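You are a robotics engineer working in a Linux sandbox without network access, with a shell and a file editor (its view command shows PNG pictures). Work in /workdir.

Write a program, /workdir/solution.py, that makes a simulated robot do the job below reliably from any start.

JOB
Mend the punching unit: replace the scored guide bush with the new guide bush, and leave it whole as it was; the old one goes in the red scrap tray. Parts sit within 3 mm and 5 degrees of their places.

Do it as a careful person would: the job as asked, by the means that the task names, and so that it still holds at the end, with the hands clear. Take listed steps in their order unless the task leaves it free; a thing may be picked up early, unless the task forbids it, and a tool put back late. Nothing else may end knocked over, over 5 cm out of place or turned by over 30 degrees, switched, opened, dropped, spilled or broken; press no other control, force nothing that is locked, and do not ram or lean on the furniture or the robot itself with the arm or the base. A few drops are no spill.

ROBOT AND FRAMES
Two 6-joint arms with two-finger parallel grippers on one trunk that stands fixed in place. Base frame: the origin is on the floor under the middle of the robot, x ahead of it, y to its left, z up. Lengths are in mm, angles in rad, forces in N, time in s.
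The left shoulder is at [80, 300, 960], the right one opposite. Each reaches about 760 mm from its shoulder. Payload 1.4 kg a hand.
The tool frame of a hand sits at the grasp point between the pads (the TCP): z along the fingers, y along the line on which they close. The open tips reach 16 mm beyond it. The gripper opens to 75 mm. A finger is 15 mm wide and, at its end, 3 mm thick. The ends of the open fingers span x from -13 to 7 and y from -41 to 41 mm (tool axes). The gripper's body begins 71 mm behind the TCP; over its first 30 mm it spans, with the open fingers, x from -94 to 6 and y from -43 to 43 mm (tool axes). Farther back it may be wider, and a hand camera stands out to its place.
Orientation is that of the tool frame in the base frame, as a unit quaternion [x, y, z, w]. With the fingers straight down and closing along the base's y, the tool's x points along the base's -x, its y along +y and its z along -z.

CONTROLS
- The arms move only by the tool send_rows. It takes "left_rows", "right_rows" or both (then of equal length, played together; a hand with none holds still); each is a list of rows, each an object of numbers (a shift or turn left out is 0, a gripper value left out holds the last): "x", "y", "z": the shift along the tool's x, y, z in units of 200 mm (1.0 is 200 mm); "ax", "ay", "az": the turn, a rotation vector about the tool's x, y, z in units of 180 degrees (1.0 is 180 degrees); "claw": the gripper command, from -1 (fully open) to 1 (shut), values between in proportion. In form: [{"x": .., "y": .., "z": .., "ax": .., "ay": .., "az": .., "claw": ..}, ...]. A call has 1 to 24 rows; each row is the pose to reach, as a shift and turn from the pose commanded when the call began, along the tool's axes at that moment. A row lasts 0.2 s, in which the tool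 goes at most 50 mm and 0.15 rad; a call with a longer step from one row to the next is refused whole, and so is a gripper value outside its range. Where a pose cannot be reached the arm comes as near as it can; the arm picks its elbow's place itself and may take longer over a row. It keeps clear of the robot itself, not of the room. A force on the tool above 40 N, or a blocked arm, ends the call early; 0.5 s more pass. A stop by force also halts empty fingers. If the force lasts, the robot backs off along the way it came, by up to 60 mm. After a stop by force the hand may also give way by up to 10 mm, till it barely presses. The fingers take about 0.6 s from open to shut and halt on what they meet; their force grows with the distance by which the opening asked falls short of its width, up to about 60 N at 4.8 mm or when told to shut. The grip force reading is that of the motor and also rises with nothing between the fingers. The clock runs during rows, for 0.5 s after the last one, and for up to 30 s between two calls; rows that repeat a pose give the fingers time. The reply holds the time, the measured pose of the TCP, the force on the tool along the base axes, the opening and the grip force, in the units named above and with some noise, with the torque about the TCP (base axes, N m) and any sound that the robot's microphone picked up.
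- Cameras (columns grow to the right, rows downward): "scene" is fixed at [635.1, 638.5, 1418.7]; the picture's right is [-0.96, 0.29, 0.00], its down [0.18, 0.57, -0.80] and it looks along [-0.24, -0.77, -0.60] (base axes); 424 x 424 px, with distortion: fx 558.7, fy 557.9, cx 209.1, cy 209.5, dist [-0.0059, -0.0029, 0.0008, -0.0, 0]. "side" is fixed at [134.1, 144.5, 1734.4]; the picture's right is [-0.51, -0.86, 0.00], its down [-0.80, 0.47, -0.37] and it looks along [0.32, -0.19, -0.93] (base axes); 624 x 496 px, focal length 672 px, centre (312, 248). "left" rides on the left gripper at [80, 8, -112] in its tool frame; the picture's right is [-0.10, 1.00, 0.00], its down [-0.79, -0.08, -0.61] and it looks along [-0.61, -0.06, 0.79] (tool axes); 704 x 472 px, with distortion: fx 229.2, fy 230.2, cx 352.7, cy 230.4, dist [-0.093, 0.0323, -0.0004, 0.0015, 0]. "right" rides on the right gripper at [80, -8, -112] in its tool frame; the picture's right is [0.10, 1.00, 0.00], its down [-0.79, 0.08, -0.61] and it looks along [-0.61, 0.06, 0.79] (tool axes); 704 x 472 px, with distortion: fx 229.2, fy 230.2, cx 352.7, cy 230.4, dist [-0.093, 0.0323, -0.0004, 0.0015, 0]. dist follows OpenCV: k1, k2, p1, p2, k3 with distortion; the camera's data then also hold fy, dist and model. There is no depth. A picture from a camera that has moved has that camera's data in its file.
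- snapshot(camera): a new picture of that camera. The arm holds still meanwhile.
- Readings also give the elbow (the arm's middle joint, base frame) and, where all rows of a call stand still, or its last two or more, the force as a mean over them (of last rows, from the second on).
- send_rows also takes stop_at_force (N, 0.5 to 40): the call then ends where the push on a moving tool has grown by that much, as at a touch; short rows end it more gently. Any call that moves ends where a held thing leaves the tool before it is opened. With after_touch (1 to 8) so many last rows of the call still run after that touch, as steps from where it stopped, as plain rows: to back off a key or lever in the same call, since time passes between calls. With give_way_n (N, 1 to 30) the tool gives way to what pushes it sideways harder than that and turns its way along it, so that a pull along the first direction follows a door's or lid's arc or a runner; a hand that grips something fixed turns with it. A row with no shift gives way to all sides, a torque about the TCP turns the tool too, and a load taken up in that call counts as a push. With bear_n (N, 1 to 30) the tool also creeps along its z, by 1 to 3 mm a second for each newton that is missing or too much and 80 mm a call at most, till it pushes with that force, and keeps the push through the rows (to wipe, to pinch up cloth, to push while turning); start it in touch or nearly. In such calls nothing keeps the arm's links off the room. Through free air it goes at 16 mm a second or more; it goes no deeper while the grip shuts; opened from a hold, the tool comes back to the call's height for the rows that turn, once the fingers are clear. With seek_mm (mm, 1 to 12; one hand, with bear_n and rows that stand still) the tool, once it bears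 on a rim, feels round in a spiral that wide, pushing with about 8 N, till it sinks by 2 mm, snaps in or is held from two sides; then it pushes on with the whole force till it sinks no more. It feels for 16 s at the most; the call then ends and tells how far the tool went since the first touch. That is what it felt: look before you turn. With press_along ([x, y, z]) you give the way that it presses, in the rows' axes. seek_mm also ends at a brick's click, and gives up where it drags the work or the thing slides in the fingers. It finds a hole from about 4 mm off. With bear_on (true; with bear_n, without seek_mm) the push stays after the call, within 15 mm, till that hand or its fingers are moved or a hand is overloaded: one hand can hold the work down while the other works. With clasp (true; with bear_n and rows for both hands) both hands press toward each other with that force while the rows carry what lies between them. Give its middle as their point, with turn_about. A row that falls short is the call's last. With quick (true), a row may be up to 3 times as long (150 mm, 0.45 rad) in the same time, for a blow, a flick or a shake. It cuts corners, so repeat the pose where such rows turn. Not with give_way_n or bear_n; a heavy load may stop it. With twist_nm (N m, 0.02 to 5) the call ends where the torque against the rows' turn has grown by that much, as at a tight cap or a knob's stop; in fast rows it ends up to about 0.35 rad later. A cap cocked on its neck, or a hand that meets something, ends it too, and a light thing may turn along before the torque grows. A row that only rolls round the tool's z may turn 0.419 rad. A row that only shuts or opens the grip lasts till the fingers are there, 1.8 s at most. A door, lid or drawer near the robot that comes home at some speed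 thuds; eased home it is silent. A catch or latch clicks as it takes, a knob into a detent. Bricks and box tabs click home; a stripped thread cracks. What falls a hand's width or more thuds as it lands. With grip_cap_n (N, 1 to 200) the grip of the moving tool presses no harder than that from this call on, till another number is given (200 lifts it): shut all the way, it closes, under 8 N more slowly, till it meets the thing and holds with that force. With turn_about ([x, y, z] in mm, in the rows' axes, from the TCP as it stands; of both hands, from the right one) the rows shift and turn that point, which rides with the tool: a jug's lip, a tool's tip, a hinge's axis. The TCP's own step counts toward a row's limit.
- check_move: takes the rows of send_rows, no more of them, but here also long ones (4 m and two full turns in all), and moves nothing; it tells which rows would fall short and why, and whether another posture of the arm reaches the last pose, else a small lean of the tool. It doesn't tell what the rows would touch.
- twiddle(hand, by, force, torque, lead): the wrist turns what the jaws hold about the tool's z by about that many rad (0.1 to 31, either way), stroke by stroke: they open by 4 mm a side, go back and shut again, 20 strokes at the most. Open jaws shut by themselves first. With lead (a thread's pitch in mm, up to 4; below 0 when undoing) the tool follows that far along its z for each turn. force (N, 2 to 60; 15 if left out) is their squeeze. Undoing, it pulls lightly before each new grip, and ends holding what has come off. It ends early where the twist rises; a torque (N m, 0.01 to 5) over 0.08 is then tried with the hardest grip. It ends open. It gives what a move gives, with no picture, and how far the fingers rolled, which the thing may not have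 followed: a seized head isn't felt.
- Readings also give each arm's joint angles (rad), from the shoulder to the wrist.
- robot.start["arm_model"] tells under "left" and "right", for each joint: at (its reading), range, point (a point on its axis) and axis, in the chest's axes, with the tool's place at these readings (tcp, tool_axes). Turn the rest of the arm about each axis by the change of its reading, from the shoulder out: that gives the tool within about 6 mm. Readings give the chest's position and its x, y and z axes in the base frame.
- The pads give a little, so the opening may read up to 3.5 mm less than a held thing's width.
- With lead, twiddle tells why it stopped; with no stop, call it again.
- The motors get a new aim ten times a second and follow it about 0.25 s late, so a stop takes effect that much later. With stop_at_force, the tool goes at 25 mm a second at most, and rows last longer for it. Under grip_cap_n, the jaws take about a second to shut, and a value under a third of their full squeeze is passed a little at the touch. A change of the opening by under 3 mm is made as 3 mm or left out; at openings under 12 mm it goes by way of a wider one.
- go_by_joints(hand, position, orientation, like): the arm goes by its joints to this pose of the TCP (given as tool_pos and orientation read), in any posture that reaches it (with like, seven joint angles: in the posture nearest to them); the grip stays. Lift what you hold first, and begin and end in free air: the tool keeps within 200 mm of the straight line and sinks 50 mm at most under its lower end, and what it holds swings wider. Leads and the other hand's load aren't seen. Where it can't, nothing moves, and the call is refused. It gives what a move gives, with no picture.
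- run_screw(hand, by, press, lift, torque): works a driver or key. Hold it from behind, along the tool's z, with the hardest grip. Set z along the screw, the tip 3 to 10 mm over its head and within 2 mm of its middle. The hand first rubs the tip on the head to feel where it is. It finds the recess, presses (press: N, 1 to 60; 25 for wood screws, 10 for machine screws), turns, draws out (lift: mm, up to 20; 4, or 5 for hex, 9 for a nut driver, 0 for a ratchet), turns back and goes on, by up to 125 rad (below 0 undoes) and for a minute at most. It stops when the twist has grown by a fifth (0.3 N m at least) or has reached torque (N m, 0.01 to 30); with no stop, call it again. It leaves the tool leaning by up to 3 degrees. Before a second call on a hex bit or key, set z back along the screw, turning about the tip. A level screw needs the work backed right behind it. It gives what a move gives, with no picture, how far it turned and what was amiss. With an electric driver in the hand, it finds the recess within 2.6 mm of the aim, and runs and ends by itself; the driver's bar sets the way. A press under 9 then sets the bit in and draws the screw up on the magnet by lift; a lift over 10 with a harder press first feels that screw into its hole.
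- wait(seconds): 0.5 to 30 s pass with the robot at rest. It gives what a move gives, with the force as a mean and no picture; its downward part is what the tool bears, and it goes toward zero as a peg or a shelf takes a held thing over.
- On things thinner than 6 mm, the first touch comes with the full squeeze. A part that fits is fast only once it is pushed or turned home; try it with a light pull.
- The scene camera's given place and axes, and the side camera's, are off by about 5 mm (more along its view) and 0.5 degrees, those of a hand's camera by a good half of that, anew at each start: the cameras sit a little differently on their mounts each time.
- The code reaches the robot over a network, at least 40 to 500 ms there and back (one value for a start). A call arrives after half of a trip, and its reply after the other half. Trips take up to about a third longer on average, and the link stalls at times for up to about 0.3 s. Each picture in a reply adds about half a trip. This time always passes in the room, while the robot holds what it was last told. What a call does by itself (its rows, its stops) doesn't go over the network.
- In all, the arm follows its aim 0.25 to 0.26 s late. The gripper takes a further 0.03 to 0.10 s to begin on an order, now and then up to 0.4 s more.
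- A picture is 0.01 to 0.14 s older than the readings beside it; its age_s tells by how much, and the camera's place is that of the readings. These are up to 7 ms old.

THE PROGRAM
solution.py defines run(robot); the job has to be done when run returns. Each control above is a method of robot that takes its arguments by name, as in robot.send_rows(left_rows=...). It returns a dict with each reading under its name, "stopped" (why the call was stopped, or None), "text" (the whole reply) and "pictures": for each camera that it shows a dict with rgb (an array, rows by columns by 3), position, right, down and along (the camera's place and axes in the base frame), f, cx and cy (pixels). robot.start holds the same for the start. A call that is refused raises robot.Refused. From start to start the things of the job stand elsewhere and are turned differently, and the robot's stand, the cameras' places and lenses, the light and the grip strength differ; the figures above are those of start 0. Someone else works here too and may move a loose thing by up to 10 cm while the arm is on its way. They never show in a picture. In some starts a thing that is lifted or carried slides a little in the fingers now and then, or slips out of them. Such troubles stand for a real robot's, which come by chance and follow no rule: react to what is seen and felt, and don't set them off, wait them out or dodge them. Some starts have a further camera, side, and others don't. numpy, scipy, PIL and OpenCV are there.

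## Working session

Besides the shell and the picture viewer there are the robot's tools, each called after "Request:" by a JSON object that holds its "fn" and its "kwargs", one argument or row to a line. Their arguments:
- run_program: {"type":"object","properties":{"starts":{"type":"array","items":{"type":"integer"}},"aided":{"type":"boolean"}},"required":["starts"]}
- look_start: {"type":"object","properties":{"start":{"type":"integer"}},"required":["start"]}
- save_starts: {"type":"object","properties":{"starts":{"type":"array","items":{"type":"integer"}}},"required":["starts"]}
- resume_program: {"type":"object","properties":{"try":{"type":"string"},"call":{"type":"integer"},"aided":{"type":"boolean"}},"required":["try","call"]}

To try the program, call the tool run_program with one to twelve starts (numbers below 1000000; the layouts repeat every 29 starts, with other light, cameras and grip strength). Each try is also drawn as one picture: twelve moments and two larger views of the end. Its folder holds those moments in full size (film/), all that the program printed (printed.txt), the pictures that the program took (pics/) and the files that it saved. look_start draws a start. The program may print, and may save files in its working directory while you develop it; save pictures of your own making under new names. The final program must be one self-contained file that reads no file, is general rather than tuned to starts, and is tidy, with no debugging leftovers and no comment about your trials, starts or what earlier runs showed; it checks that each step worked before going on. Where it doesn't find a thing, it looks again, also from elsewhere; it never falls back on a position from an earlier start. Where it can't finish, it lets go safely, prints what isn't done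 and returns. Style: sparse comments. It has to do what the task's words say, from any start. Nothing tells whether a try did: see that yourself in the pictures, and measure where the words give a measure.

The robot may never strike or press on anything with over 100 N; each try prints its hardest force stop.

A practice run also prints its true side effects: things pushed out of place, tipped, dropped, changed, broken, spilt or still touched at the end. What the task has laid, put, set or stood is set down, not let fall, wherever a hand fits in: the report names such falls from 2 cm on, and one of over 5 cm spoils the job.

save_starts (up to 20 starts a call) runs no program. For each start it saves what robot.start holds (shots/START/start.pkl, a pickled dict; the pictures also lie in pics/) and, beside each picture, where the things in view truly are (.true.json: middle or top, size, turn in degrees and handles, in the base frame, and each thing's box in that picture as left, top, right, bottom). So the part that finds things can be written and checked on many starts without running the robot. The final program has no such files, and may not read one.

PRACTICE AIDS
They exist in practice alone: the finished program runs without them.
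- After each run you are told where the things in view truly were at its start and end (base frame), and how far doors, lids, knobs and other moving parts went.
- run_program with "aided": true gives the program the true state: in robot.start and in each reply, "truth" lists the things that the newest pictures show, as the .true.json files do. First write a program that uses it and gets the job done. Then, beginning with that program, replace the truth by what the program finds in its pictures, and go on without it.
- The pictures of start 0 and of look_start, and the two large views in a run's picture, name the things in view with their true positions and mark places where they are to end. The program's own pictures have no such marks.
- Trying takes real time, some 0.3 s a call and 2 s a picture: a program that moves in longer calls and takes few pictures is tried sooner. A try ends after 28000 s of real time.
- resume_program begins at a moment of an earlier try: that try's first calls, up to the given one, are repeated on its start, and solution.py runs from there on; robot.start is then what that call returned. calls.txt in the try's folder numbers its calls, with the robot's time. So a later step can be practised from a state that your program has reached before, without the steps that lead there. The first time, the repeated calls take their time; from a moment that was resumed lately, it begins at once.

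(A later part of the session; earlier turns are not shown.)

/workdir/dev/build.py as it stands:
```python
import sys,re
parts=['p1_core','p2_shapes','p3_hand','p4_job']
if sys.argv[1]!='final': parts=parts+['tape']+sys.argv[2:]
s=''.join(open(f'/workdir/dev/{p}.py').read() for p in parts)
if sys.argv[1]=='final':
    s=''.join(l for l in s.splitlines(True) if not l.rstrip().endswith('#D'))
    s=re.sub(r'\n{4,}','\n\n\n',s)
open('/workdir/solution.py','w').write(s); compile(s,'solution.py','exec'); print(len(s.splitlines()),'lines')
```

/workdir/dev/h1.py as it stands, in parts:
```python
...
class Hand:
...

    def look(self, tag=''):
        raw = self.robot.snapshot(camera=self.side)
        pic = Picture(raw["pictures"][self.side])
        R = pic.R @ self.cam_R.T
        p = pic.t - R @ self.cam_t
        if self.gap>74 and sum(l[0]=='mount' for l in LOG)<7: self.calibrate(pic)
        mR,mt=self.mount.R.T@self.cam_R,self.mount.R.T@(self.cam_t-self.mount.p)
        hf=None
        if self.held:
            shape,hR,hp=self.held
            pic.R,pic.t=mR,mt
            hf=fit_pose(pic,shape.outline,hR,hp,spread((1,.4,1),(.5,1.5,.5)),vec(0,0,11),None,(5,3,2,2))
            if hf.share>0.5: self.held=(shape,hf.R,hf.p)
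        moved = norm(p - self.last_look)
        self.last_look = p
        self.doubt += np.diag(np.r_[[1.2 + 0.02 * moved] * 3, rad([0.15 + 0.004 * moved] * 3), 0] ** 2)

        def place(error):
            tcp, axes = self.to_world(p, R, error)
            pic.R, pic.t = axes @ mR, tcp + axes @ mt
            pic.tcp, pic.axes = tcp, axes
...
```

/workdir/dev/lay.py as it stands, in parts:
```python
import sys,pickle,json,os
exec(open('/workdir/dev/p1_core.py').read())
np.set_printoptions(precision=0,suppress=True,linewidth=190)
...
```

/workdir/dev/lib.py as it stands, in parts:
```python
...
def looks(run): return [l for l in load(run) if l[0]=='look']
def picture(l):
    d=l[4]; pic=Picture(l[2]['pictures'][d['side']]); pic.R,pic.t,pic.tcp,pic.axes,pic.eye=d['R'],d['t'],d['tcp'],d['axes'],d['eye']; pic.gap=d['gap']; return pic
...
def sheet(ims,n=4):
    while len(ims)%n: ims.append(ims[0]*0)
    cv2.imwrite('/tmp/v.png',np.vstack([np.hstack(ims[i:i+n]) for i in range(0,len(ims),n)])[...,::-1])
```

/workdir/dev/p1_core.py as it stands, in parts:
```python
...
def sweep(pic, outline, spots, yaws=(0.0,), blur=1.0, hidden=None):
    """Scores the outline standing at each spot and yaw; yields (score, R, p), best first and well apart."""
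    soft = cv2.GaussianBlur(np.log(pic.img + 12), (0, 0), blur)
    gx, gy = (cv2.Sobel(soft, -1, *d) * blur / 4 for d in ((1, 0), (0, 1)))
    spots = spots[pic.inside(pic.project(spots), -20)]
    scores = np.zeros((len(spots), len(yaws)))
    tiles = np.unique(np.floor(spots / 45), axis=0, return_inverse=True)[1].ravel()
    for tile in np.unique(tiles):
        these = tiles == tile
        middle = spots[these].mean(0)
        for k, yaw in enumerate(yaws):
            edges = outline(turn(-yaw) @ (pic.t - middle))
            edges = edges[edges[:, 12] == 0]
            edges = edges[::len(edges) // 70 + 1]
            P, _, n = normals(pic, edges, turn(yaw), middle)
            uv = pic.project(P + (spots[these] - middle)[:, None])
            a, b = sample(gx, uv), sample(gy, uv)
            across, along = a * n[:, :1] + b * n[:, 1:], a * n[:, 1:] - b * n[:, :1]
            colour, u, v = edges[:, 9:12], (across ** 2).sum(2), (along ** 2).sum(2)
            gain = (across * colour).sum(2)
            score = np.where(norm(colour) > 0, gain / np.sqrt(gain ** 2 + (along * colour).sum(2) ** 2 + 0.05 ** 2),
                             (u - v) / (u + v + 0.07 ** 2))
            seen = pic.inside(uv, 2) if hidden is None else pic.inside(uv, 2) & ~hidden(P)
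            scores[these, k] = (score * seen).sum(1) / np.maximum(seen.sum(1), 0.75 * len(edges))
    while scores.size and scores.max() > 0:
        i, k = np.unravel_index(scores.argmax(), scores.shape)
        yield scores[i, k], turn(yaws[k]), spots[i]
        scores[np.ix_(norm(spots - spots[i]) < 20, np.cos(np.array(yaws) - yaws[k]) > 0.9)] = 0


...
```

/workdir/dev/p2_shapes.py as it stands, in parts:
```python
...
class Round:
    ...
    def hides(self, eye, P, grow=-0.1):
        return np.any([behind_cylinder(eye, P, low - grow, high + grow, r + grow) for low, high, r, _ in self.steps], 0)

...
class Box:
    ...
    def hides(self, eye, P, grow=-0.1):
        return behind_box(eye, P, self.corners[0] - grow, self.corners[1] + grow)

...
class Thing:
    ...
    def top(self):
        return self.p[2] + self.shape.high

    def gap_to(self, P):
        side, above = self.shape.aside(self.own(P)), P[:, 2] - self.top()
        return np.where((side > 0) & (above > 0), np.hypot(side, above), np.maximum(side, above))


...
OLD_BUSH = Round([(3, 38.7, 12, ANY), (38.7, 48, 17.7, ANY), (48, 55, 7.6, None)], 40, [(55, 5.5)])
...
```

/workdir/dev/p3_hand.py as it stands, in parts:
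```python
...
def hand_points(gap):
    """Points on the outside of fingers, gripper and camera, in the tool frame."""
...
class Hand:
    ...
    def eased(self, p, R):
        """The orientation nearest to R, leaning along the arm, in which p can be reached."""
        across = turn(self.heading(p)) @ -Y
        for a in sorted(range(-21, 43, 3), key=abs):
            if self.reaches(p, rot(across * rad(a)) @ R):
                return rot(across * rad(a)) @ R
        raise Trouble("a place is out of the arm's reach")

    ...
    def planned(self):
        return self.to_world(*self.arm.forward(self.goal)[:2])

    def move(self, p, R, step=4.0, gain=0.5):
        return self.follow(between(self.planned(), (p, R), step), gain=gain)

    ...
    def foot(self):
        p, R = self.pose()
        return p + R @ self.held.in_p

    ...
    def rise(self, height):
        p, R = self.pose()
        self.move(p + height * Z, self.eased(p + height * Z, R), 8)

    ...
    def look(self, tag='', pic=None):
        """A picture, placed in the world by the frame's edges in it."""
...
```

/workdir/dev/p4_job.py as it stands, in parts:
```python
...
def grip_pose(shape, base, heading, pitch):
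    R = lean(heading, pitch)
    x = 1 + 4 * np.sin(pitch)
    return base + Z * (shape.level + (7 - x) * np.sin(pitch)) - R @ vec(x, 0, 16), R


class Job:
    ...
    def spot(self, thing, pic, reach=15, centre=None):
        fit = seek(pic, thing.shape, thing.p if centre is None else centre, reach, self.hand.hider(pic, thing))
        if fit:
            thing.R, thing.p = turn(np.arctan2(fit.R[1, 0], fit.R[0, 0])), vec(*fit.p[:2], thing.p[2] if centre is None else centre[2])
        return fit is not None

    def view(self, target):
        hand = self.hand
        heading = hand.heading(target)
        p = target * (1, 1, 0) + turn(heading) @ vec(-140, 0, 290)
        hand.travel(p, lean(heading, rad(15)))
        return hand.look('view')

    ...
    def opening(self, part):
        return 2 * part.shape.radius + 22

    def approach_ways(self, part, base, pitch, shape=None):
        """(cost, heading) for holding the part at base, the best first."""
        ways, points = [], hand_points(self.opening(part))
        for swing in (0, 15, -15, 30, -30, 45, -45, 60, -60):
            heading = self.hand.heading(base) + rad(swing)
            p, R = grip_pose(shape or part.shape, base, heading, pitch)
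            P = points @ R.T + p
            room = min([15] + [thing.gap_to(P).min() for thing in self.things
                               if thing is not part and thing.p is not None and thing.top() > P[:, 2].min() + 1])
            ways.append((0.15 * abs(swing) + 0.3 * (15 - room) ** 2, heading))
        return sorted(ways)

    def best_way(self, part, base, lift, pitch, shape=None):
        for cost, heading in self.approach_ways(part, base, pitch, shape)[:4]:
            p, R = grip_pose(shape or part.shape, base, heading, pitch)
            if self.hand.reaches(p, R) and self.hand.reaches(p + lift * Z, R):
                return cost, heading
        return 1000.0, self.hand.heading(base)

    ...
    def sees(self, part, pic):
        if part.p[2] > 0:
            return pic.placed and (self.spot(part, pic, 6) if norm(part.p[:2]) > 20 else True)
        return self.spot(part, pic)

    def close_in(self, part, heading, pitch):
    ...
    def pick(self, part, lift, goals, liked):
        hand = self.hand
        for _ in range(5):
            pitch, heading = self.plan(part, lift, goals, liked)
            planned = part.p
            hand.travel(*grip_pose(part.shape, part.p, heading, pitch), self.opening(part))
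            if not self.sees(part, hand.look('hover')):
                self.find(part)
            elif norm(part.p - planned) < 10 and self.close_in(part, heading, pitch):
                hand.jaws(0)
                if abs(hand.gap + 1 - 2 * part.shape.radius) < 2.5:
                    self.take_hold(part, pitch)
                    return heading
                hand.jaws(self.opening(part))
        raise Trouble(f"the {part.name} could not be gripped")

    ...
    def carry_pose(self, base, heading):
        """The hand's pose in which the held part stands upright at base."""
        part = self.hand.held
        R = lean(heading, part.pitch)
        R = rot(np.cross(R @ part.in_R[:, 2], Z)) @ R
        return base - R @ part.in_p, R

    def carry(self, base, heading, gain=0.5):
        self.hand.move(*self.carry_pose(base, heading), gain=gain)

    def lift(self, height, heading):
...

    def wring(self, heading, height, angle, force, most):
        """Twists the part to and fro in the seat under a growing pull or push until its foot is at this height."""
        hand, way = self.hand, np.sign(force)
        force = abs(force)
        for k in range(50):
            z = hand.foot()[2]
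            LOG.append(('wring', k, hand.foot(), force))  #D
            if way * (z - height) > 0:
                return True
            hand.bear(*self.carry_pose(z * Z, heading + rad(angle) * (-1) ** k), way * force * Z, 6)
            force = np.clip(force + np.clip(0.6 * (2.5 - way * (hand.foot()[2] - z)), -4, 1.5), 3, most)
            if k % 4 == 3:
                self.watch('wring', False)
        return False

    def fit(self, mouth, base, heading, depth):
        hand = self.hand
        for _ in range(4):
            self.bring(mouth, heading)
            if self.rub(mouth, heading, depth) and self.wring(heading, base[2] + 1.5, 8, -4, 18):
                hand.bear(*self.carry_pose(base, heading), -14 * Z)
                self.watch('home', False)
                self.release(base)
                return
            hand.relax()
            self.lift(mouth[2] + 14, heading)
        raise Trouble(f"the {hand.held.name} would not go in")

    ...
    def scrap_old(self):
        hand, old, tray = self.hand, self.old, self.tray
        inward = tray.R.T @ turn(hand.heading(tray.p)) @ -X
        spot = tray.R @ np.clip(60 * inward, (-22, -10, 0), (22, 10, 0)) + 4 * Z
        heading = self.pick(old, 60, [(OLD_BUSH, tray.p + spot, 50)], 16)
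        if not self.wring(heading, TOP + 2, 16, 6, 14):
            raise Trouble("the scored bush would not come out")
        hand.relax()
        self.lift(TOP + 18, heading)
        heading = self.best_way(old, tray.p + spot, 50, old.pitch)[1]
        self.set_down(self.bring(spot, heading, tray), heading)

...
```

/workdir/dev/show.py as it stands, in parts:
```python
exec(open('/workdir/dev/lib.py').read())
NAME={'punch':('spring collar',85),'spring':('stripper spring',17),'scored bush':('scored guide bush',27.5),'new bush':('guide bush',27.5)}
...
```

```bash
cd /workdir && python3 dev/show.py 023_start3 | tail -32 | cut -c1-200
```

```text
29 c113 over 0.88/89 tcp(-33.1 203.2 93.0) g34.4 part(-32.4 202.6 35.3) tilt(0.3 1.1) err(-1.3 -2.4 -0.2) T4 held 0.81 120 (0.0 0.0 0.0) (-1.3 0.8 -0.0)|seek 0.83 0.65 138 (-8.8 222.0 -0.4)
30 c119 down 0.73/66 tcp(-31.9 212.9 62.3) g34.4 part(-31.0 212.8 4.7) tilt(0.0 0.6) err(-1.0 -2.4 0.2) T4 
   plan new bush (0.3 18.0 10.8)
31 c124 hover 0.38/83 tcp(68.1 -82.0 97.2) g57.4 seek 0.24 0.58 31 (55.2 -92.0 -0.0)
32 c127 view 0.90/238 tcp(-63.7 -106.7 294.6) g57.4 seek 0.37 0.69 62 (65.0 -84.7 -0.0)|seek 0.23 0.22 33 (195.1 141.6 0.0)
33 c129 view 0.95/250 tcp(-128.4 -58.8 293.0) g57.4 seek 0.3 0.47 63 (-33.5 35.9 0.0)|seek 0.3 0.5 67 (-173.5 -66.4 -0.0)
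34 c131 view 0.95/250 tcp(-104.1 -155.3 289.9) g57.4 seek 0.32 0.37 41 (-11.6 -27.0 0.0)|seek 0.3 0.74 59 (64.9 -84.9 0.0)
35 c133 view 0.93/262 tcp(-112.9 57.2 293.1) g57.4 seek 0.71 0.81 103 (65.2 -85.3 -0.0)
   plan new bush (0.5 18.0 11.2)
36 c135 hover 0.87/197 tcp(62.9 -82.1 96.3) g57.4 seek 0.2 0.66 39 (66.6 -87.2 -0.0)
37 c138 view 0.92/241 tcp(-69.2 -111.2 288.4) g57.4 seek 0.36 0.47 49 (-14.0 -23.7 -0.0)|seek 0.36 0.7 61 (65.1 -85.1 -0.0)
38 c140 view 0.95/250 tcp(-126.4 -57.8 289.2) g57.4 seek 0.35 0.47 62 (-171.3 -66.4 -0.0)|seek 0.34 0.38 72 (160.5 25.8 0.0)
39 c142 view 0.97/256 tcp(-106.5 -157.7 290.4) g57.4 seek 0.37 0.51 47 (-7.2 -25.0 0.0)|seek 0.26 0.42 57 (-165.5 -113.4 0.0)
40 c144 view 0.93/264 tcp(-110.6 61.4 289.7) g57.4 seek 0.73 0.84 109 (65.2 -85.5 -0.0)
   plan new bush (0.5 18.0 11.4)
41 c146 hover 0.88/199 tcp(60.8 -85.8 95.3) g57.4 
42 c149 view 0.91/239 tcp(-70.9 -111.4 287.1) g57.4 seek 0.38 0.64 56 (65.2 -85.2 -0.0)|seek 0.25 0.52 54 (-28.0 -5.4 0.0)
43 c151 view 0.97/255 tcp(-125.7 -59.3 292.1) g57.4 seek 0.26 0.37 70 (160.9 26.6 -0.0)|seek 0.26 0.41 54 (-170.1 -67.2 0.0)
44 c153 view 0.95/250 tcp(-107.0 -160.7 291.2) g57.4 seek 0.36 0.45 51 (-11.6 -27.9 -0.0)|seek 0.28 0.46 62 (-165.6 -115.0 0.0)
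45 c155 view 0.95/270 tcp(-112.2 62.6 290.3) g57.4 seek 0.72 0.82 105 (65.2 -85.5 -0.0)
   plan new bush (0.5 18.0 11.5)
46 c157 hover 0.85/194 tcp(62.1 -87.3 97.9) g57.4 seek 0.38 0.74 55 (66.3 -87.2 0.0)
47 c160 view 0.89/235 tcp(-67.9 -112.2 287.0) g57.4 seek 0.36 0.64 56 (65.0 -85.0 -0.0)|seek 0.35 0.34 37 (-13.9 -25.6 0.0)
48 c162 view 0.95/251 tcp(-126.2 -57.0 290.4) g57.4 seek 0.33 0.43 57 (-171.7 -65.7 -0.0)|seek 0.3 0.36 68 (160.2 25.8 0.0)
49 c164 view 0.96/253 tcp(-107.9 -159.0 290.3) g57.4 seek 0.36 0.37 53 (-166.1 -114.0 0.0)|seek 0.34 0.47 44 (-7.6 -24.6 0.0)
50 c166 view 0.93/262 tcp(-113.2 57.8 290.0) g57.4 seek 0.72 0.83 105 (65.2 -85.4 -0.0)
   plan new bush (0.5 18.0 11.6)
51 c168 hover 0.86/194 tcp(63.0 -85.3 96.1) g57.4 seek 0.34 0.8 52 (66.3 -87.0 0.0)
52 c171 view 0.91/239 tcp(-70.3 -112.7 293.2) g57.4 seek 0.4 0.67 58 (64.8 -84.9 -0.0)|seek 0.38 0.38 41 (-14.1 -25.0 0.0)
53 c173 view 0.95/251 tcp(-125.3 -57.8 287.7) g57.4 seek 0.31 0.39 75 (160.3 26.4 0.0)|seek 0.3 0.47 63 (-169.7 -67.2 -0.0)
54 c175 view 0.97/254 tcp(-108.0 -159.7 294.7) g57.4 seek 0.38 0.44 45 (-9.8 -26.0 0.0)|seek 0.31 0.44 64 (-165.7 -114.6 0.0)
55 c177 view 0.94/266 tcp(-108.3 58.6 287.4) g57.4 seek 0.74 0.8 102 (65.1 -85.3 -0.0)
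```

```bash
cd /workdir && for s in 1 2 3; do python3 dev/show.py 023_start$s | grep -o "^(.*F[0-9]* " | head -9 | tr -d '\n' | cut -c1-700; echo; done; cat > dev/full.py <<'EOF'
exec(open('/workdir/dev/lib.py').read())
ims=[]
for a in sys.argv[1:]:
    run,idx=a.split(':'); L=looks(run)
    for i in map(int,idx.split(',')):
        pic=picture(L[i]); im=pic.img[::-1,::-1].clip(0,255); im=(255*(im/np.percentile(im,99.5)).clip(0,1)**.8).astype(np.uint8)[60:].copy()
        cv2.putText(im,f'{run[-9:]} {i} {L[i][1]}',(4,16),0,.5,(0,255,255),1); ims.append(im)
sheet(ims,min(2,len(ims)))
EOF
python3 dev/full.py 023_start3:31,32,35,46
```

```text
(0.5 0.5 44.1)F6 (1.7 1.5 46.6)F6 (1.4 1.9 47.9)F7 (0.8 3.2 50.0)F7 (1.1 1.4 49.8)F7 (0.4 1.4 51.9)F8 (1.4 1.9 53.1)F8 (0.9 0.8 55.6)F8 (1.9 1.5 57.3)F9 (0.7 0.1 59.7)F9 (1.9 1.6 62.0)F9 (1.4 0.8 64.8)F9 (2.4 1.2 66.7)F9 (1.2 1.0 69.3)F9 (2.7 1.7 72.0)F9 (16.9 12.1 95.9)F5 (-0.9 -1.0 -1.6) (-0.5 2.3 -1.4) (-0.0 -3.2 -1.9) (-0.4 1.4 -1.7) (-0.0 -3.5 -2.3) (-0.6 2.3 -1.7) (-0.2 -3.9 -1.8) (-1.0 5.0 -1.7) (-0.4 -0.6 -1.8) (-0.7 5.1 -1.5) (0.1 -1.0 -1.8) (-0.6 5.1 -1.7) (-0.6 -2.4 -3.9) (-1.4 4.0 -5.0) (-0.8 -2.5 -7.8) (0.2 -2.6 74.2)F4 (-2.9 -2.1 66.4)F3 (-3.3 0.4 59.9)F3 (-2.7 -1.8 53.7)F3 (-1.8 -0.1 48.4)F3 (-1.4 -1.5 45.1)F3 (-1.1 -0.5 -2.7) (-1.2 2.6 -3.1) (-1.0 -1.3 -3.2) (-1.1 2.9 -2.8) (

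(0.2 -0.0 44.1)F6 (2.9 -1.5 46.1)F6 (1.8 0.6 48.5)F6 (3.1 -1.0 50.4)F7 (1.3 0.5 51.0)F7 (2.2 -0.1 52.6)F7 (1.2 1.2 55.0)F7 (2.2 -0.4 56.4)F8 (0.9 1.1 59.2)F8 (2.4 -0.5 61.6)F8 (0.7 1.1 64.3)F8 (1.8 -0.7 66.9)F8 (1.2 0.8 69.5)F8 (2.3 0.1 71.6)F8 (1.2 1.6 76.7)F6 (10.5 3.7 90.2)F3 (-1.6 0.9 -3.0) (-0.9 3.4 -3.0) (-0.9 -1.1 -3.0) (-0.9 3.5 -3.1) (-0.7 -3.6 -3.1) (-0.7 3.7 -3.3) (-1.0 -1.3 -3.5) (-0.7 3.2 -3.5) (-0.4 -4.0 -3.1) (-0.2 3.5 -3.5) (1.1 -4.2 -3.4) (1.5 3.1 -3.9) (1.1 -3.3 -6.5) (0.8 2.2 -7.8) (0.2 2.3 74.2)F4 (-0.4 -0.7 66.2)F3 (-1.0 1.1 64.8)F4 (-0.1 -0.3 61.3)F3 (-0.3 0.7 58.0)F3 (0.2 -0.4 54.1)F3 (-0.3 0.7 51.4)F3 (0.5 -0.8 47.6)F3 (-0.2 0.2 44.0)F3 (-1.1 0.6 -5.4) (-1.3 0.2 93.6)

(-0.5 0.1 43.3)F6 (2.1 -0.9 46.2)F6 (0.2 0.2 48.5)F6 (2.0 -0.8 49.1)F7 (-0.4 2.7 47.6)F7 (2.2 0.6 48.8)F8 (0.9 1.5 50.4)F9 (3.4 1.6 57.3)F6 (1.5 1.0 61.1)F5 (3.4 0.8 63.7)F5 (1.4 1.9 66.0)F5 (3.6 1.2 67.3)F6 (2.7 0.9 70.1)F6 (4.3 1.3 71.4)F7 (4.6 3.2 80.8)F3 (9.1 2.6 88.7)F3 
```

View /tmp/v.png

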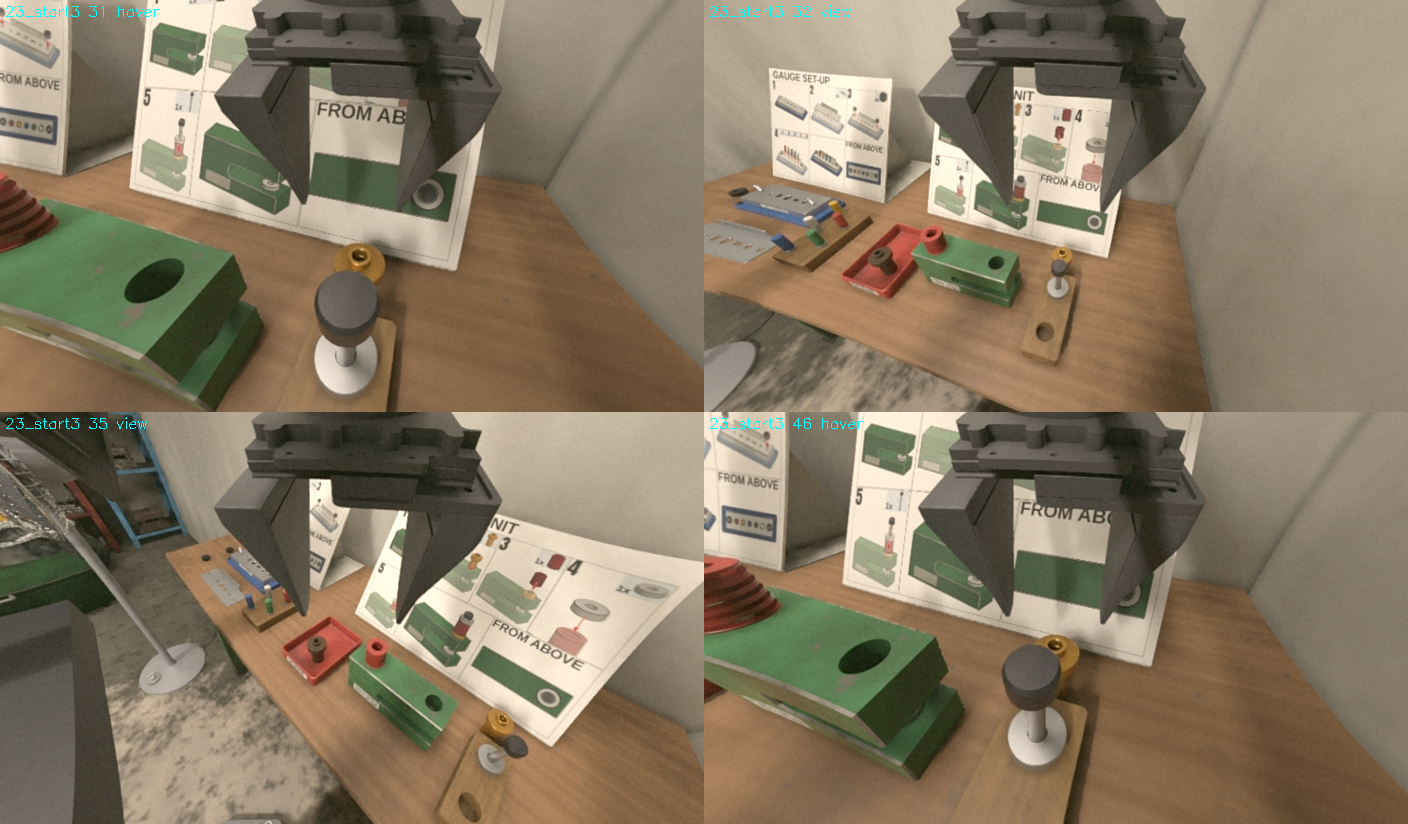

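```bash
cd /workdir && python3 - <<'EOF'
s=open('/workdir/dev/p4_job.py').read()
s=s.replace('''            room = min([15] + [thing.gap_to(P).min() for thing in self.things
                               if thing is not part and thing.p is not None and thing.top() > P[:, 2].min() + 1])
            ways.append((0.15 * abs(swing) + 0.3 * (15 - room) ** 2, heading))
''','''            room = min([15] + [thing.gap_to(P).min() for thing in others if thing.top() > P[:, 2].min() + 1])
            edges = shape.rims[::6, :3] + base
            edges = edges[edges[:, 2] > p[2] - 45]
            hidden = np.any([thing.hides(p + R @ self.hand.cam_t + 10 * Z, edges) for thing in others], 0).mean()
            ways.append((0.15 * abs(swing) + 0.3 * (15 - room) ** 2 + 25 * hidden, heading))
''')
s=s.replace('''        ways, points = [], hand_points(self.opening(part))
''','''        ways, points, shape = [], hand_points(self.opening(part)), shape or part.shape
        others = [thing for thing in self.things if thing is not part and thing.p is not None]
''').replace("            p, R = grip_pose(shape or part.shape, base, heading, pitch)\n            P =","            p, R = grip_pose(shape, base, heading, pitch)\n            P =")
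s=s.replace('''        self.hand.move(*self.carry_pose(base, heading), gain=gain)
''','''        R = self.hand.eased(*self.carry_pose(base, heading))
        self.hand.move(base - R @ self.hand.held.in_p, R, gain=gain)
''')
s=s.replace("np.clip(0.6 * (2.5 - way * (hand.foot()[2] - z)), -4, 1.5)","np.clip(0.6 * (pace - way * (hand.foot()[2] - z)), -4, 1.5)").replace("def wring(self, heading, height, angle, force, most)","def wring(self, heading, height, angle, pace, force, most)").replace("for k in range(50):","for k in range(70):")
s=s.replace("base[2] + 1.5, 8, -4, 18)","base[2] + 1.5, 8, 3, -4, 18)").replace("TOP + 2, 16, 6, 14)","TOP + 2, 19, 1.5, 5, 14)")
s=s.replace("(-22, -10, 0), (22, 10, 0)","(-30, -18, 0), (30, 18, 0)").replace("[(OLD_BUSH, tray.p + spot, 50)], 16)","[(OLD_BUSH, tray.p + spot, 3)], 14)").replace("self.best_way(old, tray.p + spot, 50, old.pitch)","self.best_way(old, tray.p + spot, 3, old.pitch)")
s=s.replace('''            if not self.sees(part, hand.look('hover')):
''','''            if not self.sees(part, self.look('hover')):
''')
s=s.replace('''    def view(self, target):''','''    def look(self, tag=''):
        """A look; if the frame isn't made out, it is taken up again from higher up."""
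        hand = self.hand
        pic = hand.look(tag)
        if not pic.placed:
            pose = hand.planned()
            hand.rise(70)
            hand.look('higher')
            hand.move(*pose, 8)
            pic = hand.look(tag)
        return pic

    def view(self, target):''')
s=s.replace("        return self.spot(part, pic)\n","        return pic.placed and self.spot(part, pic)\n")
open('/workdir/dev/p4_job.py','w').write(s)
s=open('/workdir/dev/p1_core.py').read()
s=s.replace("0.75 * len(edges)","0.65 * len(edges)")
open('/workdir/dev/p1_core.py','w').write(s)
EOF
python3 dev/build.py dev
```

```text
1183 lines
```

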